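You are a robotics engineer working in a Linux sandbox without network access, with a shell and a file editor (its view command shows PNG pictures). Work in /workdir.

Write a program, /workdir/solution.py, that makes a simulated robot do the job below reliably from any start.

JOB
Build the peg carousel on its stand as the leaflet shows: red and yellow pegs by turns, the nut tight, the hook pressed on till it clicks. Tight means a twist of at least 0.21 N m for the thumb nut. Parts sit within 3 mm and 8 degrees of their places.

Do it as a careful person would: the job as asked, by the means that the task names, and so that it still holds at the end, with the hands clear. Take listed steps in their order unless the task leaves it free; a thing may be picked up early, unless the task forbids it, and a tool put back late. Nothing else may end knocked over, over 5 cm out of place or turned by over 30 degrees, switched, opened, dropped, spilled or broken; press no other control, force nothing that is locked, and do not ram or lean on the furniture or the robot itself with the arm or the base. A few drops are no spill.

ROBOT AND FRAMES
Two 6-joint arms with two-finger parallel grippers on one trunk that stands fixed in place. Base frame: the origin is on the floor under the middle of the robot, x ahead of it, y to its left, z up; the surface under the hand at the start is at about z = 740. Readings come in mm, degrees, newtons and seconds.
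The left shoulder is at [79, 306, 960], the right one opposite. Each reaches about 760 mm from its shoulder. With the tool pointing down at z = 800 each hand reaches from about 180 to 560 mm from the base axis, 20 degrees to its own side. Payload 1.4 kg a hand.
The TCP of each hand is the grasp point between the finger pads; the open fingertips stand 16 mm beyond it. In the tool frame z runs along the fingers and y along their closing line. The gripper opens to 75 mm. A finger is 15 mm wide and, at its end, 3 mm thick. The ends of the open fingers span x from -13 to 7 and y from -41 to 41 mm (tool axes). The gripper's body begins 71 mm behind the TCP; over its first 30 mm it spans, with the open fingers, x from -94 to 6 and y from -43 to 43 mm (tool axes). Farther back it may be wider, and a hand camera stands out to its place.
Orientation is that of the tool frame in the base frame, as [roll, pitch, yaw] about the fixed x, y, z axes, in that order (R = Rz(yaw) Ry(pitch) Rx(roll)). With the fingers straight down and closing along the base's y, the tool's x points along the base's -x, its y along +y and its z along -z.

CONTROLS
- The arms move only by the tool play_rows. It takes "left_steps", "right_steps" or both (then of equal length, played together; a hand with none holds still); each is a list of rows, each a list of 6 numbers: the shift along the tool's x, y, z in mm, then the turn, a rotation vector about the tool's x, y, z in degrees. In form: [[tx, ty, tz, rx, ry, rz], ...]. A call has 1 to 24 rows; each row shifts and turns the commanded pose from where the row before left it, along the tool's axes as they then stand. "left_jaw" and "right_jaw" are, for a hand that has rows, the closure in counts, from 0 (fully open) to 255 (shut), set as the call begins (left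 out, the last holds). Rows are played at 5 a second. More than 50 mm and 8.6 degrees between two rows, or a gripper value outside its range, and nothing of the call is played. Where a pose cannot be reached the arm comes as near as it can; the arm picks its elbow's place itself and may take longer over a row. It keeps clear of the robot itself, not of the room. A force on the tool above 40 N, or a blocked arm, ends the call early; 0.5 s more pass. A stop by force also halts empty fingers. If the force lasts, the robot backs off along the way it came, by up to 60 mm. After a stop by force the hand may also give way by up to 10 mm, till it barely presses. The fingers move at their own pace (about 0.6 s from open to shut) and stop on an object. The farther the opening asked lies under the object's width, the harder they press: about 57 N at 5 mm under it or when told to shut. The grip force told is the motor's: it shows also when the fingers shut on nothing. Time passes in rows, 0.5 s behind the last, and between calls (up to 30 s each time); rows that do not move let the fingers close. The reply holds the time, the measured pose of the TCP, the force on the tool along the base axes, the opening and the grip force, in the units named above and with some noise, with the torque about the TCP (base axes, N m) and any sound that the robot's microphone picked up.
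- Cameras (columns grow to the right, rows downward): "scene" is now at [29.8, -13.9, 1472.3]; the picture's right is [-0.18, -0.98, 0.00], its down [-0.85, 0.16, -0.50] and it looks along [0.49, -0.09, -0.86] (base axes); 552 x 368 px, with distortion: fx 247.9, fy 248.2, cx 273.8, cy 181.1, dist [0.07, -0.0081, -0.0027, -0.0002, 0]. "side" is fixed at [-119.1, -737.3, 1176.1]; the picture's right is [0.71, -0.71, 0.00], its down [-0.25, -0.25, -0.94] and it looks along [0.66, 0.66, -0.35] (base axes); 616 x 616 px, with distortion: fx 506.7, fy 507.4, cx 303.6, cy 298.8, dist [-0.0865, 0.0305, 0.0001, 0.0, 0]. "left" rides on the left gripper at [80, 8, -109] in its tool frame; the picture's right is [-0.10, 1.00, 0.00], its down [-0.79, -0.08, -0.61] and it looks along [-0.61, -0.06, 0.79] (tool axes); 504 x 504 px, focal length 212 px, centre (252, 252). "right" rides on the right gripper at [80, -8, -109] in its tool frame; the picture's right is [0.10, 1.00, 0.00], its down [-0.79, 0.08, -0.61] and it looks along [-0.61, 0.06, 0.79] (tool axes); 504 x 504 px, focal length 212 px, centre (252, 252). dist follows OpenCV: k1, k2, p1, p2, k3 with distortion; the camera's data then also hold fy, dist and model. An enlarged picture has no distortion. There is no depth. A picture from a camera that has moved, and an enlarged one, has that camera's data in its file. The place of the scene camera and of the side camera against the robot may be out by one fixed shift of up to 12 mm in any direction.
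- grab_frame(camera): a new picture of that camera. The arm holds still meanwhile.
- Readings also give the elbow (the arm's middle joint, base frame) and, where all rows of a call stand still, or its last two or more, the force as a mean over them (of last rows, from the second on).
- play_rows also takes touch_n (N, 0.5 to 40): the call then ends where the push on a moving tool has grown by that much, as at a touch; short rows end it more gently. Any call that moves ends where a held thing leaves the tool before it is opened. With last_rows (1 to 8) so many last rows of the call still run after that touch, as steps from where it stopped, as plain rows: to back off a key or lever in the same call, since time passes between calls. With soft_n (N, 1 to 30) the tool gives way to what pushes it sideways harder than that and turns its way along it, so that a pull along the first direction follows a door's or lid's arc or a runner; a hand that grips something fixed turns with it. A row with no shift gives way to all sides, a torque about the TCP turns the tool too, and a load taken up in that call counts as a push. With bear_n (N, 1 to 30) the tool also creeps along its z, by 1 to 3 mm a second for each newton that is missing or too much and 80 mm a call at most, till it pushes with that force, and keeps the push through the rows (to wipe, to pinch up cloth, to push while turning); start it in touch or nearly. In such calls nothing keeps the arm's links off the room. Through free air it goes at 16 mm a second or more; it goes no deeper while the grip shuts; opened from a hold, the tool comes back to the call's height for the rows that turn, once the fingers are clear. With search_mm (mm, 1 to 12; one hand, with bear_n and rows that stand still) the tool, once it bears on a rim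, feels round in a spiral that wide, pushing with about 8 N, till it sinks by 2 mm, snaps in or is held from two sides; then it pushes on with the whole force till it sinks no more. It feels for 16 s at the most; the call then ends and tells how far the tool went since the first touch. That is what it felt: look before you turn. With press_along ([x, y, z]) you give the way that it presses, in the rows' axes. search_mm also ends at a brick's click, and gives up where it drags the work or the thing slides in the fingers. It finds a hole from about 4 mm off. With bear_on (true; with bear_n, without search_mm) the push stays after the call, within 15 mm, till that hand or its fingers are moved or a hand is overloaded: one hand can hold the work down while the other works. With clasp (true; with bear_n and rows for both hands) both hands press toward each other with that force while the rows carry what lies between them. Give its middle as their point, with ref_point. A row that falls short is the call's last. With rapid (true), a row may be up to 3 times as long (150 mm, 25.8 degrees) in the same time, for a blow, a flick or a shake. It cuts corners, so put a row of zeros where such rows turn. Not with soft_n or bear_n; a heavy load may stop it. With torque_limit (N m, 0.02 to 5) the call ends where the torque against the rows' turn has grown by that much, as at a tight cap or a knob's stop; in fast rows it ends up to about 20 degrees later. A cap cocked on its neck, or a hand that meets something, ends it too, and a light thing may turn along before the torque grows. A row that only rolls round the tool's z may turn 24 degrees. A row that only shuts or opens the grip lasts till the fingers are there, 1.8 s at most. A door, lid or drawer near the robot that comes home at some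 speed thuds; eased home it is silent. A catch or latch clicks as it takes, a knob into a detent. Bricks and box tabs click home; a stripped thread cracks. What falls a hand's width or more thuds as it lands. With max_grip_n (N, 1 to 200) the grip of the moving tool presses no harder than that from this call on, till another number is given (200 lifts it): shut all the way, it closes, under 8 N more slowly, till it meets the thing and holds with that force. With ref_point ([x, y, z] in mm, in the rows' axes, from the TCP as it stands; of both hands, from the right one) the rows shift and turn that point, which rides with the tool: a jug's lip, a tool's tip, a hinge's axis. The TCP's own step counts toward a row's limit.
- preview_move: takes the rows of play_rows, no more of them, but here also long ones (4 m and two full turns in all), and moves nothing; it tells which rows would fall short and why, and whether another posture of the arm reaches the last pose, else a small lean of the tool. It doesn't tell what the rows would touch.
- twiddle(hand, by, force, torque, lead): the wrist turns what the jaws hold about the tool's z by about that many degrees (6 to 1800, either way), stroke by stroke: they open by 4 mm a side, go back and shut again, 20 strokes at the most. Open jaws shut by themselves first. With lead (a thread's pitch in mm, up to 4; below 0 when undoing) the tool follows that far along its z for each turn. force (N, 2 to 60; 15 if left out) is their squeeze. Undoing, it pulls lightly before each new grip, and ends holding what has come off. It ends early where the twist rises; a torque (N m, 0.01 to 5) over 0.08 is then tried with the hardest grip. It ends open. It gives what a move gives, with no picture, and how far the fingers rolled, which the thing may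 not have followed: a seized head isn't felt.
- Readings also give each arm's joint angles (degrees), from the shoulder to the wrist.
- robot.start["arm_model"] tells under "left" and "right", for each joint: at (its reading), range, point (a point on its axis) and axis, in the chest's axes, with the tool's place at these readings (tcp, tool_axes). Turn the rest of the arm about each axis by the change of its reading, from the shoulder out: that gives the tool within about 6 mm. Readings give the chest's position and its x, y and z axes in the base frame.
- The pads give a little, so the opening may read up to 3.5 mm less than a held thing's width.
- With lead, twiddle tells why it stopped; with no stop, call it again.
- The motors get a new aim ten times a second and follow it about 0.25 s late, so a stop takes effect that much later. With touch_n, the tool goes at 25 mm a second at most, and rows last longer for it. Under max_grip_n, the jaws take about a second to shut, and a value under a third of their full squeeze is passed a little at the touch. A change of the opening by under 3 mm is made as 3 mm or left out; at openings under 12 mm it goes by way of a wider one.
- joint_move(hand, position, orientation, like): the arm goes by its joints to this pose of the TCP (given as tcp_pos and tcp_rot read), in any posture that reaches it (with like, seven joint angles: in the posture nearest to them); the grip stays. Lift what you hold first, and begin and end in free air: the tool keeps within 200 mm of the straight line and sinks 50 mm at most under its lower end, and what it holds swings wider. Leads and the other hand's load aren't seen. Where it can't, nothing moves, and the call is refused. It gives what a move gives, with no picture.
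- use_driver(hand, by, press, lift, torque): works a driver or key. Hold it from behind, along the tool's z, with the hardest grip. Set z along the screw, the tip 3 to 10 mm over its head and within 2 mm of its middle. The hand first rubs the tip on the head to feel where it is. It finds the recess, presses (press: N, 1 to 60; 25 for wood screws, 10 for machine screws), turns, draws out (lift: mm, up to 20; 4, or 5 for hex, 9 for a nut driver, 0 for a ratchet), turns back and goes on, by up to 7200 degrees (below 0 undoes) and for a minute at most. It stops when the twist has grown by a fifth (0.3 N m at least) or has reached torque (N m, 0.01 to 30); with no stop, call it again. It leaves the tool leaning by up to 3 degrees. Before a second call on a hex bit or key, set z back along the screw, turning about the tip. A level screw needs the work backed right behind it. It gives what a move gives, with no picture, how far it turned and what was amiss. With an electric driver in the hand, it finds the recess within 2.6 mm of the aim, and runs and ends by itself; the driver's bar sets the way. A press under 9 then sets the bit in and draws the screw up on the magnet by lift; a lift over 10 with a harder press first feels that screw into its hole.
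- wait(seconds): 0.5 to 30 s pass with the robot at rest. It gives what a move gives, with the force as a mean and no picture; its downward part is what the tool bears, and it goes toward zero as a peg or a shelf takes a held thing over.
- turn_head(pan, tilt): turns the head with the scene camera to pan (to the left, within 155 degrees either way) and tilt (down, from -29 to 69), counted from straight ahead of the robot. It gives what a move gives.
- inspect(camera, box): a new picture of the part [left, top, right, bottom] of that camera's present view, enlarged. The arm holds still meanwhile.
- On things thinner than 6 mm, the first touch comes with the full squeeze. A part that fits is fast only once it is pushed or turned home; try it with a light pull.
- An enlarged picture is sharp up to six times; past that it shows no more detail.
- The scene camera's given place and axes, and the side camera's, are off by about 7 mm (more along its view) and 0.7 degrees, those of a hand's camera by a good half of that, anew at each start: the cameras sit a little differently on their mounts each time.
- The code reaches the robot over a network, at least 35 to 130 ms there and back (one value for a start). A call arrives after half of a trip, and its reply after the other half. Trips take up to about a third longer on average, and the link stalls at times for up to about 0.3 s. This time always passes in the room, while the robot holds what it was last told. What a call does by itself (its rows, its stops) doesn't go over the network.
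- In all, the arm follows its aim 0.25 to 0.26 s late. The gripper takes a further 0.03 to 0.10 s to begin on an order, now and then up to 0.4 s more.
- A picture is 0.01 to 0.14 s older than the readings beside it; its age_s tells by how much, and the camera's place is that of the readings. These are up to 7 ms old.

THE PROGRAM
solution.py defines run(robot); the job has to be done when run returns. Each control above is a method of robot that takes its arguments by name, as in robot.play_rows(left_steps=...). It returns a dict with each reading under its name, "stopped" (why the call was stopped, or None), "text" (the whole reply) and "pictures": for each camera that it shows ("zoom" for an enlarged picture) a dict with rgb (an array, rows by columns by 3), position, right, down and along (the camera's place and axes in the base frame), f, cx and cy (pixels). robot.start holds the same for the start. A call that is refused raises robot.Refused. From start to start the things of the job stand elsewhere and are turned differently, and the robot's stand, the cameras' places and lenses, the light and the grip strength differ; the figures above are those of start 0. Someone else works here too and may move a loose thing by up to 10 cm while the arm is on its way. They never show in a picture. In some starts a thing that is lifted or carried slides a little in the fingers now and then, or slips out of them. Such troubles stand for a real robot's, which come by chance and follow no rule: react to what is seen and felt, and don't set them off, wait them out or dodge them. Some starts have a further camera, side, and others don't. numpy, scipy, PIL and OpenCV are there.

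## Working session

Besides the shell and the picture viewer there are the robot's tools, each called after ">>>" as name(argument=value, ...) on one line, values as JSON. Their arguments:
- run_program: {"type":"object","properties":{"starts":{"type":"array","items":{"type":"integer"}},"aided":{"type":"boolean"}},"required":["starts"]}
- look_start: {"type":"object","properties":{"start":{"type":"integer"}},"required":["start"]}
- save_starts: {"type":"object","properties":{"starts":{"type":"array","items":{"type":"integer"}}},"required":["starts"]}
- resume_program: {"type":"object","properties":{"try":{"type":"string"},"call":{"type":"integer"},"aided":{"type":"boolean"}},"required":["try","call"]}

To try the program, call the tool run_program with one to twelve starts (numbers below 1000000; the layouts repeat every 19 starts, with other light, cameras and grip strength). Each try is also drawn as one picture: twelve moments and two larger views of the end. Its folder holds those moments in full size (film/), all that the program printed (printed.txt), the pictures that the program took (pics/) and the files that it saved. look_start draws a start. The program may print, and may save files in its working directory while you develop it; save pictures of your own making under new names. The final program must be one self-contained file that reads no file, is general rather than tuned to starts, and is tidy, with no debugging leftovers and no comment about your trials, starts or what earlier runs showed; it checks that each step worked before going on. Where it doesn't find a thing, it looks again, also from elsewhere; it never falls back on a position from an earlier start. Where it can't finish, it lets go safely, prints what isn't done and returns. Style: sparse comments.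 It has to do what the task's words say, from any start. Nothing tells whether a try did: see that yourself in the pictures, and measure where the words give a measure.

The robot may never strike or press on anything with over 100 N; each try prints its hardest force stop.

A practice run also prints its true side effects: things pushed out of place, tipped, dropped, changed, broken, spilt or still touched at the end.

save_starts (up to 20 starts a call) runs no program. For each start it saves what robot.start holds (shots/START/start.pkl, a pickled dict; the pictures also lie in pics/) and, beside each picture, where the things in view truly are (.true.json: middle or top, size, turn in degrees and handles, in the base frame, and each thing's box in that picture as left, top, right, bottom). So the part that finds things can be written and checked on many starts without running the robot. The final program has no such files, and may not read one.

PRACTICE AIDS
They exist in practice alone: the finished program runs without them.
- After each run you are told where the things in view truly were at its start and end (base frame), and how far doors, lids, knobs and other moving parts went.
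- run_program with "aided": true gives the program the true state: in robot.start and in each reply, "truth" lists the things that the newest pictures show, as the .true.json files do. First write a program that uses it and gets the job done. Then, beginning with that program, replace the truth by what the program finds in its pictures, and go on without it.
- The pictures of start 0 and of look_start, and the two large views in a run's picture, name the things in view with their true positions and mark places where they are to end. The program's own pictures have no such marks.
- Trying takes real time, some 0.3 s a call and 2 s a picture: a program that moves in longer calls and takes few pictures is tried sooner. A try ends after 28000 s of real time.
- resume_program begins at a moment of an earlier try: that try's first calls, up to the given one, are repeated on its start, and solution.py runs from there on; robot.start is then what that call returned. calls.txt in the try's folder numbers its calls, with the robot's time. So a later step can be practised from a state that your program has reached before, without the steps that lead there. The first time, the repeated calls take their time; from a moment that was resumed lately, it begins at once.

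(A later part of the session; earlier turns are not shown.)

```bash
cd /workdir && cat src/h_route.py
```

```text
# ---------------------------------------------------------------- plans

HOP, PASS, DETOUR, HAND_GAP, RACK_DROP = 1.3, 1.4, 6.0, 5.0, 8.0
OPENINGS = (20.0, 9.0)
COMPASS = rot(EZ, np.arange(0, 360, 22.5)) @ EX
EXITS = np.r_[[EZ], unit(COMPASS + 1.7 * EZ), unit(COMPASS + 0.7 * EZ), unit(COMPASS + 0.15 * EZ)]
STABLE = {'arm': [0], 'red': [1, 2], 'yellow': [1, 2], 'cover': [0], 'nut': [0], 'hook': [1, 2]}
SLANTS = [rot(EY, tilt) @ DOWN @ rot(EZ, roll) for tilt in range(0, 76, 15) for roll in range(0, 360 if tilt else 1, 20)]
SLOTS = np.array([pose(rot(EZ, yaw), [x, y, RACK_TOP]) for x in RACK_X for y in range(-330, -205, 15) for yaw in (90.0, 270.0)])


def hanging(T):
    return (T[..., 2, 3] > RACK_TOP - 3) & (T[..., 2, 3] < RACK_TOP + RACK_DROP + 1) & (T[..., 2, 2] > 0.9)


def steady(kind, T):
    """Whether a part stays as it is when it is let go on the mat."""
    return (T[..., 2, :3] @ np.array([rest[2, :3] for rest, _ in RESTS[kind]]).T).max(-1) > 0.99


class Leg:
    """What a hand does next with a part: fit it, stop with it on the mat, pass it on, or just take it and see."""

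    def __init__(self, cost=NEVER, h=0, g=0, action='take', target=None, detail=None):
        self.cost, self.hand, self.g, self.action, self.target, self.detail = cost, HANDS[h], g, action, target, detail

    def __lt__(self, other):
        return self.cost < other.cost


class Planner:
    """Judges tool poses by the arms' reach, by the room round them and by what has failed there."""

    def __init__(self, arms, world):
        self.arms, self.world, self.rng, self.failed = arms, world, np.random.default_rng(0), {hand: [] for hand in HANDS}

    def reach(self, hand, T, rise=0.0):
        """The cost of a hand's posture at tool poses, also when backed off and lifted."""
        cost = sum((1.2 * (unlike(T, X) < 1) for X in self.failed[hand]), np.zeros(len(T)))
        for X, weight in ((T, 1.0), (backed(T, LOOK_BACK), 0.2), (shifted(T, rise * EZ), 0.5)):
            k = np.flatnonzero(np.isfinite(cost))
            q, margin = self.arms[hand].joints(X[k])
            strain = 1.2 * np.exp(-np.maximum(margin, 0) / 8) + 0.5 * np.exp((26 - np.maximum(q[:, 2], 26)) / 20)
            cost[k] += np.where(margin > 2, weight * strain, NEVER)
            if X is T:
                cost += 0.1 * (q[:, 5] / 90) ** 2 + 0.6 * (1 + T[:, 2, 2])
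                fine = np.isfinite(cost)
                cost[fine] += np.where(self.world.wrist_room(hand, q[fine]) > 10, 0, NEVER)
        return cost

    def access(self, T, width, cloud):
        """The cost of the tight spots on the way to tool poses, and the opening to come with."""
        cost, opening = np.full(len(T), NEVER), width + OPENINGS[0]
        shut = np.minimum(gripper_room(T, width, cloud), 8.0)
        for extra, price in zip(OPENINGS, (0, 0.35)):
            room = np.minimum((floor_room(T, width + extra) + self.world.slack) * 2 + 1, shut)
            for back in (0, 8, 20, 36, LOOK_BACK):
                todo = np.flatnonzero((room > 1.2) & (cost > price + 0.1))
                if len(todo):
                    room[todo] = np.minimum(room[todo], gripper_room(backed(T[todo], back), width[todo] + extra, cloud))
            new = np.where((room > 1.2) & (cost > price + 0.1), price + 1.5 * ((8 - room) / 7) ** 2, NEVER)
            cost, opening = np.minimum(cost, new), np.where(new < cost, width + extra, opening)
        fine = np.flatnonzero(np.isfinite(cost))
        if len(fine):
            cost[fine] += 0.7 * (least(SIGHT_FIELD, T[fine], cloud[::2], SIGHT.points) < 0)
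        return cost, opening

    def exits(self, part, cloud):
        """The shifts that take a lying part clear without catching on anything, the steepest first."""
        steps, found = np.arange(0, 76, 5.0), []
        for way in EXITS:
            room = part_room(part.kind, shifted(np.array([part.T] * len(steps)), steps[:, None] * way), cloud)
            clear = (room > 8) & (steps >= 30)
            end = clear.argmax() if clear.any() else len(steps) - 1
            if room[:end + 1].min() > min(room[0], 1.0) - 1.7 and room[end] > 3:
                found.append(way * steps[end])
                if way[2] == 1 or len(found) == 4:
                    break
        return found

    def lifts(self, part, T, width, cloud):
        """For each tool pose, the shift that takes the part clear, or zeros."""
        lifts = np.zeros((len(T), 3))
        for way in self.exits(part, cloud):
            k = np.flatnonzero(~lifts.any(1))
            for share in (0.3, 0.6, 1.0):
                k = k[gripper_room(shifted(T[k], share * way), width[k], cloud) > 0.5]
            lifts[k] = way
        return lifts

    def takes(self, part, cloud):
        """For each hand and grasp, the cost of taking a part up."""
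        grasps = GRASPS[part.kind]
        cost = Stops(self, grasps, part.T[None], 30, cloud).checked(0) + grasps.cost
        g = np.flatnonzero(np.isfinite(cost).any(0))
        T = part.T @ grasps.T[g]
        lifts = self.lifts(part, T, grasps.width[g], cloud)
        for h, hand in enumerate(HANDS):
            cost[h, g[~lifts.any(1) | (self.arms[hand].joints(shifted(T, lifts))[1] < 1)]] = NEVER
        return cost

    def spots(self, part, rests, cloud, count=100):
        """Free places on the mat or in the rack where a part may be put down, and a cost for each."""
        rng, n = self.rng, 1500
        T = pose(rot(EZ, rng.uniform(0, 360, n)), np.c_[rng.uniform(-170, 110, n), rng.uniform(-370, 370, n), np.zeros(n)])
        T = T @ np.array(rests)[np.arange(n) % len(rests)]
        T = np.concatenate([part.spots[~hanging(part.spots)], T])
        P = apply(T, block(*zip(part.shape.low, part.shape.high)))
        T = T[(floor_height(P - 8 * EX) == 0).all(1) & (floor_height(P) == 0).all(1) & (np.linalg.norm(P[..., :2], axis=2).min(1) > 105)]
        T = T[part_room(part.kind, T, cloud) > 12][:count]
        others = [p for p in self.world.loose() if p is not part]
        if part.kind in PEGS:
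            slots = SLOTS[part_room(part.kind, SLOTS, cloud_of([(HUB, STILL)] + [p.body for p in others])) > 10]
            T = np.r_[slots, shifted(slots[:len(slots) * (part.T is None)], RACK_DROP * EZ), T]
        apart = np.linalg.norm(apply(T, part.shape.centre)[:, None] - np.array([p.centre for p in others] + [ORIGIN]), axis=2)
        crowd = np.exp(-(apart / 70) ** 2).sum(1)
        return T, np.where(hanging(T), 0.3 * crowd + (T[:, 2, 3] - RACK_TOP) / 10, 1.5 * crowd + 2.0 * ~steady(part.kind, T))

    def lowest(self, arm):
        """Where a hand can let go of its part, whichever way up, with the least fall."""
        part, cloud = arm.held, self.world.cloud()
        rests = np.array([resting(part.kind, R @ arm.grip[:3, :3].T) for R in SLANTS])
        rests = shifted(rests, np.maximum(0.5 - floor_room(rests @ arm.grip, arm.width + OPENINGS[1]), 0)[:, None] * EZ)
        T, cost = self.spots(part, rests[~hanging(rests)], cloud, 500)
        cost += self.reach(arm.hand, T @ arm.grip, 30) + apply(T, part.shape.centre)[:, 2] / 12
        k = np.argsort(cost)[:120]
        cost = cost[k] + self.access(T[k] @ arm.grip, np.full(len(k), arm.width), cloud)[0]
        if not cost.min() < NEVER:
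            raise Trouble(f'there is no place for a {part.kind}')
        return T[k[cost.argmin()]]

    def meeting(self, left, right, cloud):
        """The cost and the pose of a part in the air at which both hands have it by these grasps."""
        wrists = unit(apply(left, -TOOL_OFFSET) - apply(right, -TOOL_OFFSET))
        ways = [unit([x, 1, z]) for x in (-0.5, 0, 0.5) for z in (-0.45, 0, 0.45)]
        R = np.concatenate([rot(way, np.arange(0.0, 360, 15)) @ swing(wrists, way) for way in ways])
        middle = apply(inv(self.world.kit), ORIGIN)[1]
        spots = np.array([[x, middle + y, z] for x in (-135, -70) for y in (-70, 0, 70) for z in (120, 170, 235)])
        X = pose(R, spots[:, None] - R @ (left[:3, 3] + right[:3, 3]) / 2).reshape(-1, 4, 4)
        cost = 0.3 * self.reach('left', X @ left) + 0.3 * self.reach('right', X @ right) + np.repeat(spots[:, 2] - 120, len(R)) / 250
        best = np.argsort(cost)[:150]
        best = best[np.isfinite(cost[best])]
        best = best[arms_apart('left', *(self.arms[hand].joints(X[best] @ T)[0] for hand, T in zip(HANDS, (left, right)))) > 8]
        for T in (left, backed(left, LOOK_BACK), right, backed(right, LOOK_BACK)):
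            best = best[np.minimum(gripper_room(X[best] @ T, 50, cloud), floor_room(X[best] @ T, 50)) > 16]
        return (cost[best[0]], X[best[0]]) if len(best) else (NEVER, None)


class Stops:
    """The cost of each hand and grasp at some poses of a part. Obstacles are looked at only when asked for."""

    def __init__(self, planner, grasps, poses, rise, cloud, wanted=True):
        self.planner, self.grasps, self.poses, self.cloud = planner, grasps, poses, cloud
        self.cost = np.full((len(poses), 2, len(grasps)), NEVER, np.float32)
        self.known = np.zeros((len(poses), len(grasps)), bool)
        n, g = np.nonzero((poses[:, 2, :3] @ grasps.T[:, :3, 2].T < -0.15) & wanted)
        T = poses[n] @ grasps.T[g]
        for h, hand in enumerate(HANDS):
            self.cost[n, h, g] = planner.reach(hand, T, np.broadcast_to(rise, (len(poses), 1))[n])
        n, g = np.nonzero(np.isfinite(self.cost).any(1))
        low = floor_room(poses[n] @ grasps.T[g], grasps.width[g] + OPENINGS[1]) < 0.1 - planner.world.slack
        self.cost[n[low], :, g[low]] = NEVER

    def check(self, n, g):
        n, g = np.unique(np.c_[n, g][~self.known[n, g]], axis=0).T
        if len(n):
            self.cost[n, :, g] += self.planner.access(self.poses[n] @ self.grasps.T[g], self.grasps.width[g], self.cloud)[0][:, None]
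            self.known[n, g] = True

    def checked(self, n):
        g = np.flatnonzero(np.isfinite(self.cost[n]).any(0))
        self.check(np.full(len(g), n), g)
        return self.cost[n]

    def best(self, start):
        """The least total cost, with its pose, hand and grasp."""
        for _ in range(30):
            total = (self.cost + start).ravel()
            order = np.flatnonzero(np.isfinite(total))
            if not len(order):
                break
            order = order[np.argsort(total[order])]
            n, h, g = np.unravel_index(order, self.cost.shape)
            done = self.known[n, g]
            k = done.argmax()
            if done[k] and total[order[k]] < total[order[0]] + 0.15:
                return total[order[k]], n[k], h[k], g[k]
            self.check(n[~done][:80], g[~done][:80])
        total = np.where(self.known[:, None], self.cost + start, NEVER)
        return (total.min(), *np.unravel_index(total.argmin(), total.shape))


class Route:
    """The ways of taking a part, lying or held, to one of some goal poses."""

    def __init__(self, planner, part, goals, holder=None):
        self.planner, self.part, self.goals, self.grasps = planner, part, goals, GRASPS[part.kind]
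        self.cloud = planner.world.cloud(part)
        if holder:
            self.grasps = self.grasps.with_grip(backed(holder.grip, 1.0), holder.width + 1.5, min(holder.grade, INTERIM))
            start = np.full((2, len(self.grasps)), NEVER)
            start[HANDS.index(holder.hand), -1] = 0
        else:
            start = planner.takes(part, self.cloud)
        rough = np.where(self.grasps.grade == ROUGH, start, NEVER)
        self.unsure = Leg(rough.min() + HOP + 2.2 + 1.5 * part.moves, *np.unravel_index(rough.argmin(), rough.shape))
        self.start = np.where(self.grasps.grade == ROUGH, NEVER, start)
        moves = max(part.moves - bool(holder), 0)
        self.end, self.backs, self.hop, self.detour = None, {}, HOP + 0.25 * moves, DETOUR + 0.75 * moves

    def first_leg(self, aside=False):
        """The first leg of the cheapest way. A part that goes aside is only put down where it can be had later."""
        if not np.isfinite(self.start).any():
            return self.unsure
        part = self.part
        if aside:
            self.cloud = np.r_[self.cloud, CAROUSELS[part.kind]]
        drops = np.tile(DROPS[part.kind], len(self.goals))[:, None]
        goals = shifted(np.repeat(self.goals, len(DROPS[part.kind]), 0), drops * EZ)
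        self.end = Stops(self.planner, self.grasps, goals, HOVER[part.kind] - drops, self.planner.world.fitting_cloud(part),
                         self.grasps.grade == SURE)
        self.end.cost += drops[..., None] / 25
        if aside:
            return min(self.by_stop(NEVER, 0.0), self.unsure)
        cost, n, h, g = self.end.best(self.start)
        best = Leg(cost, h, g, 'fit', n // len(DROPS[part.kind]), drops[n, 0])
        if best.cost > self.start.min() + self.hop + 0.6:
            best = min(best, self.by_stop(best.cost, 0.8))
        if best.cost > self.start.min() + PASS + 0.9 and part.kind not in ('nut', 'cover'):
            best = min(best, self.by_passing(best.cost))
        return min(best, self.unsure)

    def by_stop(self, limit, rack_cost):
        grasps, start, part = self.grasps, self.start, self.part
        rests = [RESTS[part.kind][n][0] for n in STABLE[part.kind]]
        if part.kind == 'arm':
            rests.append(max((T for T, _ in RESTS['arm']), key=lambda T: T[2, :3] @ part.lay[2, :3]))
        if part.T is None and not steady(part.kind, part.lay):
            rests.append(resting(part.kind, part.lay[:3, :3]))
        spots, crowding = self.planner.spots(part, rests, self.cloud)
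        crowding += rack_cost * hanging(spots)
        detour = self.detour * (1 + hanging(spots) * (rack_cost > 0))
        onward = self.end.cost.min(0) + grasps.cost
        sparse = (np.arange(len(grasps)) % 3 == 0) & (grasps.cost < 1.2) & (grasps.grade != ROUGH)
        wanted = np.isfinite(start).any(0) & (start.min(0) < start.min() + 2) | np.isfinite(onward).any(0) & sparse
        middle = Stops(self.planner, grasps, spots, np.where(hanging(spots), HOVER['red'], 30)[:, None], self.cloud, wanted)
        bound = (middle.cost + start).min((1, 2)) + self.hop + crowding
        bound += np.minimum((middle.cost + onward).min((1, 2)), detour + middle.cost.min((1, 2)))
        best, order = Leg(limit), np.argsort(bound)
        level = hanging(spots[order]) * (1 + (spots[order, 2, 3] > RACK_TOP + 3))
        for s in np.r_[order[level == 1][:4], order[level == 2][:4], order[level == 0][:10]]:
            if bound[s] < best.cost - 0.1:
                there = middle.checked(s)
                h, g = np.unravel_index((start + there).argmin(), there.shape)
                cost = start[h, g] + there[h, g] + self.hop + crowding[s]
                cost += min(self.end.best(there + grasps.cost)[0], detour[s] + there.min())
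                best = min(best, Leg(cost, h, g, 'stop', spots[s]))
        if best.action != 'stop':
            return Leg()
        part.spots = np.r_[[best.target], part.spots[:3]]
        return best

    def beside(self, g, wanted):
        """The cost of each wanted grasp while the other hand has the part by grasp g."""
        grasps, T = self.grasps, self.grasps.T[g]
        cost = np.full(len(grasps), NEVER)
        k = np.flatnonzero(wanted & (grasps.cost < 1.2) & (grasps.grade != ROUGH) & (grasps.T[:, :3, 2] @ T[:3, 2] < 0.45))
        k = k[::len(k) // 400 + 1]
        cloud = np.r_[gripper_cloud(T, grasps.width[g] + 6), gripper_cloud(backed(T, 25), grasps.width[g] + 12)[::3]]
        room = np.full(len(k), HAND_GAP + 10)
        for back in (0, 20, 45):
            todo = room > HAND_GAP
            room[todo] = np.minimum(room[todo], gripper_room(backed(grasps.T[k[todo]], back), grasps.width[k[todo]] + 14, cloud))
        cost[k] = np.where(room > HAND_GAP, grasps.cost[k] + ((HAND_GAP + 10 - room) / 10) ** 2, NEVER)
        return cost

    def handed_back(self, h):
        """For each grasp of the other hand, the cost of passing the part to hand h and fitting it."""
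        if h not in self.backs:
            grasps, mine = self.grasps, np.arange(2)[:, None] == h
            ends = grasps.varied(np.where(mine, self.end.cost.min(0) + grasps.cost, NEVER), 4)
            self.backs[h] = np.full(len(grasps), NEVER)
            for _, g in ends:
                fitting = self.end.best(np.where(mine & (unlike(grasps.T, grasps.T[g]) < 0.5), grasps.cost, NEVER))[0]
                self.backs[h] = np.minimum(self.backs[h], PASS + self.beside(g, True) + fitting)
        return self.backs[h]

    def laid_down(self):
        """For each grasp, about the cost of laying the part down, taking it anew and fitting it."""
        grasps, flat = self.grasps, False
        for n in STABLE[self.part.kind]:
            T = RESTS[self.part.kind][n][0] @ grasps.T
            flat |= (T[:, 2, 2] < -0.8) & (floor_room(T, grasps.width + OPENINGS[1]) > 1)
        return np.where(flat, self.end.best(np.where(flat, grasps.cost, NEVER))[0] + self.hop + 1.5 + DETOUR * self.part.passed, NEVER)

    def by_passing(self, limit):
        """Hand the part over. The other hand then fits it, lays it down or hands it back."""
        grasps, best = self.grasps, Leg(limit)
        onward, laid = self.end.cost.min(0), self.laid_down()
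        for h, g in grasps.varied(self.start, 7):
            base, there = self.start[h, g] + PASS, np.full(onward.shape, NEVER)
            for then, least_cost in (('fit', onward[1 - h].min()), ('lay', laid.min()), ('pass', PASS + onward[h].min())):
                if base + least_cost > best.cost - 0.4:
                    continue
                rest = np.where(np.isfinite(onward[1 - h]), 0, NEVER) if then == 'fit' else laid if then == 'lay' else self.handed_back(h)
                there[1 - h] = self.beside(g, np.isfinite(rest)) + rest
                for _ in range(4):
                    cost, taker = self.end.best(there)[::3] if then == 'fit' else (there.min(), there[1 - h].argmin())
                    if base + cost >= best.cost:
                        break
                    effort, X = self.planner.meeting(*grasps.T[[g, taker] if h == 0 else [taker, g]], self.cloud)
                    best = min(best, Leg(base + cost + effort, h, g, 'pass', X, taker))
                    if effort < 0.8:
                        break
                    there[:, unlike(grasps.T, grasps.T[taker]) < 1] = NEVER
        return best if best.action == 'pass' else Leg()


# ---------------------------------------------------------------- sliding a part that can't be grasped

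RUN_UP = 6.0
TIPS = both_fingers(rectangle((-5, 7), (0, 2.8), TIP), 0)
LEANS = np.array([rot(EZ, way) @ rot(EY, -tilt) @ DOWN @ rot(EZ, roll) for tilt in (0, 14, 28, 42, 52, 59)
                  for way in range(0, 360 if tilt else 1, 15) for roll in range(0, 360, 30 if tilt else 15)])


def strokes(part):
    """Yields a point for the fingertips, a way, and the part's pose after each 5 mm of that way.

    The cover is drawn along by its top, any other part is pushed from behind."""
    P = apply(part.T, SKINS[part.shape])
    middle, inertia = P.mean(0), P[:, :2].var(0).sum()
    for way in COMPASS:
        if part.kind == 'cover':
            for touch in apply(part.T, np.r_[circle(10.5, 15.3, 4), circle(32, 3.2, 6)]):
                yield touch, way, shifted(np.array([part.T] * 27), np.arange(27)[:, None] * 5 * way)
            continue
        for aside in np.array([0, -1, 1, -2, 2, -3, 3, -4.5, 4.5, -6, 6]) * np.sqrt(inertia) / 4:
            across = (P - middle) @ np.cross(EZ, way) - aside
            near = P[np.abs(across) < 4]
            if len(near) and across.min() < -3 and across.max() > 3:
                touch, poses = middle + aside * np.cross(EZ, way) + ((near - middle) @ way).min() * way, [part.T]
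                touch[2] = max(near[:, 2].min() + 1, floor_height(touch - RUN_UP * way) + 2.5, floor_height(touch) + 2.5)
                while len(poses) < 23 and gap(poses[-1], part.T)[1] < 80:
                    at, centre = apply(poses[-1] @ inv(part.T), np.array([touch, middle]))
                    lever = (at - centre) * [1, 1, 0]
                    turn = np.degrees(np.cross(lever, 5 * way)[2] / (inertia + lever @ lever))
                    poses.append(shifted(turned(poses[-1], rot(EZ, turn), at), 5 * way))
                yield touch, way, np.array(poses)


def stroke_room(T, run_up, shift, cloud):
    """The room that shut fingers have as they come, make a stroke and leave, for each pose at the first touch."""
    room = np.full(len(T), 8.0)
    for X in ([backed(shifted(T, end), back) for back in (0, 15, 35, LOOK_BACK) for end in (run_up, shift)]
              + [shifted(T, share * shift) for share in np.arange(0, 1, 7 / np.linalg.norm(shift))]):
        k = np.flatnonzero(room > 2)
        if len(k):
            room[k] = np.minimum(room[k], np.minimum(gripper_room(X[k], 0, cloud), 4 * floor_room(X[k], 0)))
    return room


def finger_stroke(planner, part, touch, way, length, cloud):
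    """The cheapest way for shut fingers to make a stroke: the cost, the hand and its pose at the first touch."""
    pushing = part.kind != 'cover'
    tips = TIPS @ np.swapaxes(LEANS, 1, 2)
    share = np.exp(tips @ (way * pushing - EZ) / 1.5)[..., None]
    T = pose(LEANS, touch - np.c_[((share * tips).sum(1) / share.sum(1))[:, :2], tips[..., 2].min(1)])
    run_up, own, early = -RUN_UP * way if pushing else 3 * EZ, cloud_of([part.body]), np.zeros(len(T))
    # Fingers that reach over a part meet it with their flanks, before their tips would.
    for _ in range(4 * pushing):
        early += 3 * (gripper_room(shifted(T, run_up - early[:, None] * way), 0, own) < 2.5)
    T = shifted(T, -early[:, None] * way)
    start, end = shifted(T, run_up), shifted(T, way * length)
    cost = np.array([planner.reach(hand, start, 20) + 0.5 * planner.reach(hand, end, 20) for hand in HANDS]) + early / 10
    k = np.flatnonzero(np.isfinite(cost).any(0))
    for back in (0, 15):
        k = k[gripper_room(backed(start[k], back), 0, own) > 1.0]
    room = stroke_room(T[k], run_up, way * length, cloud)
    if not (room > 2).any():
        return NEVER, None, None
    cost = np.where(room > 2, cost[:, k] + (8 - room) / 6, NEVER)
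    h, n = np.unravel_index(cost.argmin(), cost.shape)
    return cost[h, n], HANDS[h], T[k[n]]


def plan_slide(planner, part):
    """How to slide a part to where it can be grasped: a hand, its pose at the first touch and a shift; or None."""
    cloud, own = planner.world.cloud(part), SKINS[part.shape][::3]
    snug = min(part_room(part.kind, part.T[None], cloud)[0], 2)
    options, ends, costs = [], [], []
    for touch, way, poses in strokes(part):
        P = apply(poses, own)
        height = (P[..., 2] - floor_height(P)).min(1)
        inside = (P[..., :2] > [MAT_X[0] - 5, WORK_Y[0] + 20]).all((1, 2)) & (P[..., :2] < [WORK_X[1], WORK_Y[1] - 20]).all((1, 2))
        rub = snug - part_room(part.kind, poses, cloud)
        for n in {min(n, len(poses) - 1) for n in (4, 7, 11, 18, 26)}:
            if inside[n] and height[:n + 1].min() > min(height[0], 0) - 2:
                options.append((touch, way, 5.0 * n))
                ends.append(shifted(poses[n], -max(height[n] - height[0], 0) * EZ))
                costs.append(n / 30 + gap(poses[n], part.T)[1] / 60 + 3.0 * (rub[:n + 1].max() > 1.5))
    if not ends:
        return None
    grasps = GRASPS[part.kind]
    grasps = grasps[planner.rng.permutation(len(grasps))[:800]]
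    stops = Stops(planner, grasps, np.array(ends), 30, np.r_[cloud, CAROUSELS[part.kind]])
    worth = grasps.cost + 2.0 * (grasps.grade == ROUGH)
    shoulders = apply(inv(planner.world.kit), np.array(list(ARM_BASE.values())))
    centres = apply(np.array([part.T] + ends), part.shape.centre)
    awkward = np.abs(np.linalg.norm(centres[:, None, :2] - shoulders[:, :2], axis=2).min(1) - 450)
    hopeless = DETOUR + awkward[1:] / 50 - np.array([length for *_, length in options]) / 100
    hopeless[awkward[1:] > max(awkward[0], 90)] = NEVER
    bound = costs + np.minimum((stops.cost + worth).min((1, 2)), hopeless)
    best = (NEVER, None)
    for s in np.argsort(bound):
        if bound[s] >= best[0] - 0.5:
            break
        cost = costs[s] + min((stops.checked(s) + worth).min(), hopeless[s])
        if cost < best[0] - 0.5:
            touch, way, length = options[s]
            effort, hand, T = finger_stroke(planner, part, touch, way, length, cloud)
            best = min(best, (cost + effort, (hand, T, way * length)), key=lambda b: b[0])
    note('slide', part.kind, '%.1f' % best[0], best[1] and (best[1][0], best[1][1][:3, 2], apply(inv(part.T) @ best[1][1], TIP * EZ), best[1][2]))  #DBG
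    return best[1]
```

```bash
cd /workdir && cat src/j_skill.py
```

```text
# ---------------------------------------------------------------- taking parts up and putting them down

GRIP_FORCE, DRAG_FORCE = 40, 4.0
ROLLS = [turned(STILL, rot(EX, a), SHAPES['arm'].solids[0].centre) for a in (180, 90, -90)]
UPTURN = ROLLS[0]
OUTLOOKS = np.array([rot(EZ, yaw) @ rot(EY, -tilt) @ DOWN @ rot(EZ, roll) for yaw in range(0, 360, 20)
                     for tilt in (0, 20, 40, 60) for roll in range(-150, 181 if tilt else -149, 30)])


def centred(grip, planned):
    """A grip as the closing fingers leave it: square to them and in their middle."""
    R = swing(grip[:3, 1], planned[:3, 1]) @ grip[:3, :3]
    return pose(R, grip[:3, 3] + planned[:3, 1] * (planned[:3, 1] @ (planned[:3, 3] - grip[:3, 3])))


def squared(grip):
    """The two grips that may come of closing on an arm's bar across its corners, with their grades."""
    middle, closing = SHAPES['arm'].solids[0].centre, grip[:3, 1]
    return [(turned(grip, swing(closing, axis * np.sign(axis @ closing)), middle), grade)
            for axis, grade in ((EY, SURE), (EZ, INTERIM))]


class Handler(Worker):
    """Takes parts up, passes them on, slides them and puts them down."""

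    @contextlib.contextmanager
    def trying(self, arm, T):
        """Plans shun a tool pose at which a step ends in trouble."""
        try:
            yield
        except Trouble:
            self.planner.failed[arm.hand].append(T)
            raise

    def in_sight(self, arm, part, T, shunned):
        """How well a hand's camera shows a part from a tool pose, from 0 to 1, given lines of sight that were no good."""
        P, eye = apply(part.T, SKINS[part.shape][::8]), (T @ arm.mount)[:3, 3]
        bodies, sight = self.world.bodies(part) + gripper_bodies(T, arm.width), unit(eye - part.centre)
        hidden = np.any([shape.hides(apply(inv(X), P), apply(inv(X), eye), 0) for shape, X in bodies], 0)
        end_on = [part.T[:3, 0], -part.T[:3, 0]] * (part.kind == 'arm')
        return (1 - hidden.mean()) * ramp(sight[2], 0.0, 0.4) * np.prod([ramp(angle(sight, way), 15, 45) for way in shunned + end_on])

    def vantage(self, arm, part, shunned):
        """The joints from which a hand sees a part much better than it does now, or None."""
        now = self.in_sight(arm, part, arm.tool(), shunned)
        note('in sight', '%.2f' % now)  #DBG
        if now > 0.6:
            return None
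        T = np.concatenate([pose(OUTLOOKS, part.centre - OUTLOOKS @ apply(arm.mount, far * GAZE)) for far in (215, 280)])
        q, margin = arm.joints(T)
        k = np.flatnonzero(margin > 6)
        k = k[np.argsort(np.abs(q[k] - arm.q).sum(1))[:200]]
        k = k[self.room(arm, q[k]) > 16][:90] if len(k) else k
        worth = [self.in_sight(arm, part, T[n], shunned) - np.abs(q[n] - arm.q).sum() / 1000 - 0.1 * (n >= len(OUTLOOKS)) for n in k]
        return q[k[np.argmax(worth)]] if max(worth, default=0) > now + 0.05 else None

    def examine(self, arm, part):
        """Look closely at a loose part, from elsewhere if it doesn't show well from where the hand is."""
        home, shunned = arm.q, []
        for _ in range(2):
            better = self.vantage(arm, part, shunned)
            if better is not None:
                self.travel(arm, better)
            self.look(arm)
            if self.fit_lying(part, self.zoom(arm, round_about(apply(part.T, part.shape.corners), 14))):
                break
            shunned.append(unit((arm.tool() @ arm.mount)[:3, 3] - part.centre))
        else:
            self.duds[part.kind].append(part.T)
            raise Trouble(f'a {part.kind} is not where it was')
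        if np.abs(arm.q - home).max() > 1:
            self.travel(arm, home)
            self.look(arm)

    def fit_lying(self, part, view):
        """Find how a loose part lies from a close view. Returns whether it is there."""
        kind, others, colour = part.kind, self.world.bodies(part), COLOURS[part.kind]
        alike = [(shape, T) for shape, T in others if (shape.colour == colour).any()]
        weight = evidence(view, colour, masked(view, alike + [(shape, view.T @ T) for shape, T in view.blind]))
        shaded, least_support = view.shaded(colour), 0.4 if kind == 'nut' else 0.48

        def fitted(starts, likely, settle=True):
            return [judged(shaded, kind, weight, T, others, likely, settle) for T in starts]

        def plausible(fit):
            return fit[1] + fit[2] > 0.7 and fit[2] > least_support

        def rank(fit):
            return fit[0] * (0.2 + fit[2]) * (1 if plausible(fit) else 0.8)

        fits = fitted([part.T], 1.0) + fitted([part.T], 0.95, False) + fitted(part.rivals, 0.9)
        _, _, support, T = max(fits, key=rank)
        if support < 0.78 or not balanced(part.shape, T, others) or kind == 'arm' and tab_shows(view, T, others):
            sight = unit(part.centre - self.scene.T[:3, 3])
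            ways = [sight] + [way for way in part.T[:3, :3].T if abs(way[2]) < 0.7]
            fits += fitted([shifted(part.T, way * far) for way in ways for far in (-18, -8, 8, 18)], 0.85)
            fits += fitted([shifted(part.T, sight * far) for far in (-10, 10)], 0.8, False)
            fits += fitted(guesses(view, kind, weight, view.pixel(part.centre))[:6], 0.85)
            rolled = [T] + [T @ roll for roll in ROLLS if kind == 'arm']
            fits += fitted(rolled[1:], 0.9) + fitted([levelled(kind, X) for X in rolled], 0.95)
            T = max(fits, key=rank)[3]
            fits += fitted([shifted(X, X[:3, 0] * far) for X in (T, levelled(kind, T)) for far in range(-12, 13, 6)], 0.92)
        best = max(fits, key=rank)
        note('examine', kind, 'mean %.2f sup %.2f' % best[1:3], np.argmax([rank(f) for f in fits]), offset_from(best[3], part.T, part.shape.centre), view=view, bodies=[(part.shape, best[3])])  #DBG
        if plausible(best):
            part.T = part.lay = nearest_twin(kind, best[3], part.T)
            part.rivals = []
        return plausible(best)

    def between_fingers(self, arm, part):
        """Whether a part still lies as it did, now that the open fingers stand round it."""
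        view, others = self.hand_view(arm, [132, 132, 372, 372]), self.world.bodies(part)
        shown, whole = (visible_edges(view, part.shape, part.T, hiding, 9999)[1].sum() for hiding in (others, ()))
        grazing = unit(view.T[:3, 3] - part.centre)[2] < 0.25
        return shown < max(0.5 * whole, 12) or self.refit(part, [view], spread(1.5, 2)) or grazing

    def approach(self, arm, T, opening):
        """Bring a hand to where it looks at a tool pose, with the other hand out of the way."""
        self.park(self.other(arm))
        if abs(arm.width - opening) > 5:
            arm.jaw(opening)
        self.travel(arm, arm.joints(backed(T, LOOK_BACK))[0])

    def close_on(self, arm, T, grasps, g, opening):
        """Shut the fingers on a part that is at pose T."""
        if grasps.grade[g] == ROUGH:
            arm.jaw(0, 6)
        arm.jaw(0, GRIP_FORCE)
        note('grip', 'width %.1f of %.1f' % (arm.width, grasps.width[g]), offset_from(arm.tool(), T @ grasps.T[g], ORIGIN))  #DBG
        if not -4.5 - 3 * (grasps.grade[g] == ROUGH) < arm.width - grasps.width[g] < 4 or arm.width < 3:
            arm.jaw(opening)
            arm.line(backed(arm.tool(), LOOK_BACK))
            raise Trouble('the fingers missed a part')
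        arm.grip, arm.grade = centred(inv(T) @ arm.tool(), grasps.T[g]), grasps.grade[g]

    def pick(self, part, leg):
        """Take a part up. Returns False if it lies otherwise than the plan had it."""
        arm, grasps, cloud = self.arms[leg.hand], GRASPS[part.kind], self.world.cloud(part)
        grasp, width = grasps.T[leg.g], grasps.width[[leg.g]]
        planned = part.T @ grasp
        with self.trying(arm, planned):
            self.approach(arm, planned, min(width[0] + 34, 75))
            self.examine(arm, part)
            if self.caught(part.kind, part.T):
                part.place, part.fast = (part.kind, 0), part.kind == 'hook'
                return False
            T = part.T @ grasp
            T = shifted(T, EZ * np.clip(0.8 - floor_room(T[None], width + OPENINGS[0])[0], 0, 2.0))
            far, turn = gap(planned, T)
            (cost,), (opening,) = self.planner.access(T[None], width, cloud)
            lift, = self.planner.lifts(part, T[None], width, cloud)
            if far > 8 or turn > 12 or cost == NEVER or not lift.any() or arm.joints(np.array([T, shifted(T, lift)]))[1].min() < -0.5:
                note('replan', '%.1f %.1f' % (far, turn), cost, lift)  #DBG
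                self.planner.failed[arm.hand].append(planned)
                return False
            arm.jaw(opening)
            arm.line(backed(T, 30), step=8)
            arm.line(T, step=5)
            off = arm.settle(T, near=(1.0, 1.0, 0.8), lean=1.2, tries=12)
            note('at', '%.1f' % off, offset_from(arm.tool(), T, ORIGIN), arm.force)  #DBG
            if off > 3.2 or not self.between_fingers(arm, part):
                arm.line(backed(arm.tool(), LOOK_BACK), step=8)
                raise Trouble(f'the fingers do not get round a {part.kind}')
            self.close_on(arm, part.T, grasps, leg.g, opening)
            # Too wide a grip on a hanging peg has the rack in it as well.
            for rise in (2, 4):
                if part.kind in PEGS and hanging(part.T) and arm.width > width[0] + 0.3:
                    arm.jaw(opening)
                    arm.settle(shifted(T, rise * EZ), near=(1.0, 1.0, 0.6), lean=1.2, tries=6)
                    self.close_on(arm, part.T, grasps, leg.g, opening)
            arm.held, part.T, part.lay, self.rig.clicks = part, None, part.T, 0
            part.moves, part.shaky = part.moves + 1, False
            self.lift(arm, lift)
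            self.see_held(arm)
            part.lay = shifted(arm.load(), -lift)
        return True

    def lift(self, arm, shift):
        """Lift the gripped part. If it doesn't come, it is let go where it was."""
        start, part, width = arm.tool(), arm.held, arm.width
        for share in (15 / np.linalg.norm(shift), 1):
            goal = shifted(start, share * shift)
            with contextlib.suppress(Trouble):
                arm.line(goal, step=5)
            note('lift', offset_from(arm.tool(), goal, ORIGIN), arm.force)  #DBG
            short = gap(arm.tool(), goal)[0]
            if short > 20 or short > 6 and arm.force[2] < -6:
                with contextlib.suppress(Trouble):
                    arm.line(start if arm.width > width - 3 else arm.tool(), step=5)
                self.release(arm, part.lay)
                raise Trouble(f'a {part.kind} does not come up')

    def see_held(self, arm, views=None):
        """Find how the part sits in the fingers. Returns whether it was seen."""
        part, tool = arm.held, arm.tool()
        if arm.width < 3:
            raise Trouble(f'a {part.kind} slipped out')
        views = views or [self.zoom(arm, round_about(apply(arm.load(), part.shape.corners), 12))]
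        doubt = doubt_of([2.5, 1.2, 2.5], [1.5, 5, 1.5], tool)
        grips = squared(arm.grip) if arm.grade == ROUGH and arm.width < 12.6 else [(arm.grip, arm.grade)]
        if part.kind == 'hook' or grips[0][1] == ROUGH:
            spin = np.r_[ORIGIN, 8 * arm.load()[:3, 2 if part.kind == 'hook' else 0]]
            doubt += np.outer(spin, spin)

        def near(T, scale):
            return self.locate(views, part.shape, T, scale * doubt, lambda _: self.world.bodies())

        fits = [(*near(tool @ inv(grip), 1), grade) for grip, grade in grips]
        support, T, seen, grade = max(fits, key=lambda fit: fit[0])
        if support < 0.58:
            slid = near(T, 8)
            fits.append(slid)  #DBG
            if slid[0] > support + 0.08:
                support, T, seen = slid
        # From above, an arm that lies on its back looks much like one that doesn't.
        if part.kind == 'arm' and min((met for _, met, shown in seen if shown > 0.3), default=0) < 0.68:
            upturned = near(T @ UPTURN, 3)
            fits.append(upturned)  #DBG
            if upturned[0] > max(support + 0.08, 0.6):
                (support, T, seen), part.lay = upturned, part.lay @ UPTURN
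        note('held', part.kind, ['%.2f' % f[0] for f in fits], to_vec(inv(tool) @ T @ arm.grip), *['%.2f %.1f' % f[1:] for f in seen], views=views, bodies=[(part.shape, T)])  #DBG
        if support > 0.4:
            arm.grip, arm.grade = inv(T) @ tool, grade
        return support > 0.4

    def hand_over(self, giver, leg):
        """Pass the held part to the other hand. Returns the hand that has it then."""
        taker, part = self.other(giver), giver.held
        grasps, g = GRASPS[part.kind], leg.detail
        opening = grasps.width[g] + 14
        self.park(taker)
        with self.trying(taker, leg.target @ grasps.T[g]):
            self.travel(giver, giver.joints(leg.target @ giver.grip)[0])
            self.look(giver)
            self.see_held(giver)
            T = giver.load()
            taker.jaw(opening + 20)
            self.travel(taker, taker.joints(backed(T @ grasps.T[g], LOOK_BACK))[0])
            self.look(taker)
            for back, doubt in ((22, doubt_of(3.5, 3)), (0, doubt_of(2, 2))):
                near = self.zoom(taker, round_about(apply(T, part.shape.corners), 10))
                near.others = []
                support, X, _ = self.locate([near], part.shape, T, doubt, lambda X: gripper_bodies(X @ giver.grip, giver.width))
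                note('offer', '%.2f' % support, offset_from(X, T, part.shape.centre), view=near, bodies=[(part.shape, X)] + gripper_bodies(X @ giver.grip, giver.width))  #DBG
                if support < 0.35 or giver.width < 3:
                    taker.line(backed(taker.tool(), 30))
                    self.planner.failed[taker.hand].append(leg.target @ grasps.T[g])
                    self.park(taker)
                    self.see_held(giver)
                    return giver
                T = X
                taker.jaw(opening)
                taker.line(backed(T @ grasps.T[g], back), step=5)
            taker.settle(T @ grasps.T[g], near=(1.2, 1.2, 1.2), lean=1.5, tries=8)
            self.close_on(taker, T, grasps, g, opening)
        giver.jaw(giver.width + 12)
        giver.held, taker.held, part.passed = None, part, True
        giver.line(backed(giver.tool(), LOOK_BACK), step=7)
        self.park(giver)
        self.see_held(taker)
        return taker

    def release(self, arm, T, place=None):
        part = arm.held
        arm.jaw(arm.width + 9)
        part.T, part.lay, part.place, part.passed, arm.held = T, T, place, False, None
        arm.line(backed(arm.tool(), LOOK_BACK - 10), step=7)

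    def put_down(self, arm, target):
        """Lay the held part on the mat. Returns False if its grip won't do for that."""
        kind, planned = arm.held.kind, target @ arm.grip
        self.park(self.other(arm))
        with self.trying(arm, planned):
            self.travel(arm, arm.joints(shifted(planned, EZ * 30))[0])
            self.look(arm)
            self.see_held(arm)
            T = shifted(target, EZ * 0.5) @ arm.grip
            T = shifted(T, EZ * max(-floor_room(T[None], arm.width + 9)[0], 0))
            if gap(planned, T)[1] > 12 or arm.joints(T)[1] < -2:
                note('poor grip', gap(planned, T), arm.joints(T)[1])  #DBG
                return False
            arm.line(T, step=4)
            self.release(arm, target)
        if not steady(kind, target):
            self.survey()
        return True

    def slide(self, part, hand, T, shift):
        """Slide a part with the tips of the shut fingers, which first touch it at pose T."""
        arm, touch, pushing = self.arms[hand], inv(part.T) @ T, part.kind != 'cover'
        run_up = -RUN_UP * unit(shift) if pushing else 3 * EZ
        self.planner.failed[hand].append(T)
        part.moves += 1
        self.approach(arm, shifted(T, run_up), 40)
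        self.examine(arm, part)
        moved = (apply(part.T @ touch, TIP * EZ) - apply(T, TIP * EZ)) * [1, 1, not pushing]
        # Between fixed things the fingers keep to their planned line.
        if stroke_room(shifted(T, moved)[None], run_up, shift, self.world.cloud(part))[0] < 2:
            aside = moved - (moved @ unit(shift)) * unit(shift)
            if np.linalg.norm(aside) > 3:
                return
            moved -= aside
        if np.linalg.norm(moved) > 12 or gap(part.T @ touch, T)[1] > 25 and pushing:
            return
        T = shifted(T, moved)
        arm.jaw(0, 10)
        arm.line(backed(shifted(T, run_up), 12), step=7)
        arm.line(shifted(T, run_up), step=4)
        arm.settle(shifted(T, run_up), TIP * EZ, near=(1.2, 1.2, 0.8), lean=1.5, tries=4)
        along = np.r_[np.zeros(3), np.linspace(0, 1, int(np.linalg.norm(shift) / 4) + 2)]
        path = arm.joints(shifted(np.array([T] * len(along)), along[:, None] * shift))[0]
        aims = [q + arm.lead(q, TIP * EZ, -EZ * DRAG_FORCE * min(n / 3, not pushing)) for n, q in enumerate(path)]
        arm.follow(aims, free=False, touch_n=15)
        # The joints' friction can pass for a touch, so a stroke that ends early gets a second go.
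        reached = np.abs(path - arm.q).sum(1).argmin()
        if reached < len(path) - 3:
            arm.follow(aims[reached:], free=False, touch_n=15)
        note('slid', offset_from(arm.tool(), shifted(T, shift), TIP * EZ), arm.force)  #DBG
        arm.line(shifted(arm.tool(), -3 * unit(shift) if pushing else 6 * EZ), step=3)
        arm.line(backed(arm.tool(), LOOK_BACK), step=7)
        part.T = part.lay = shifted(part.T, shift)
        self.survey()
```

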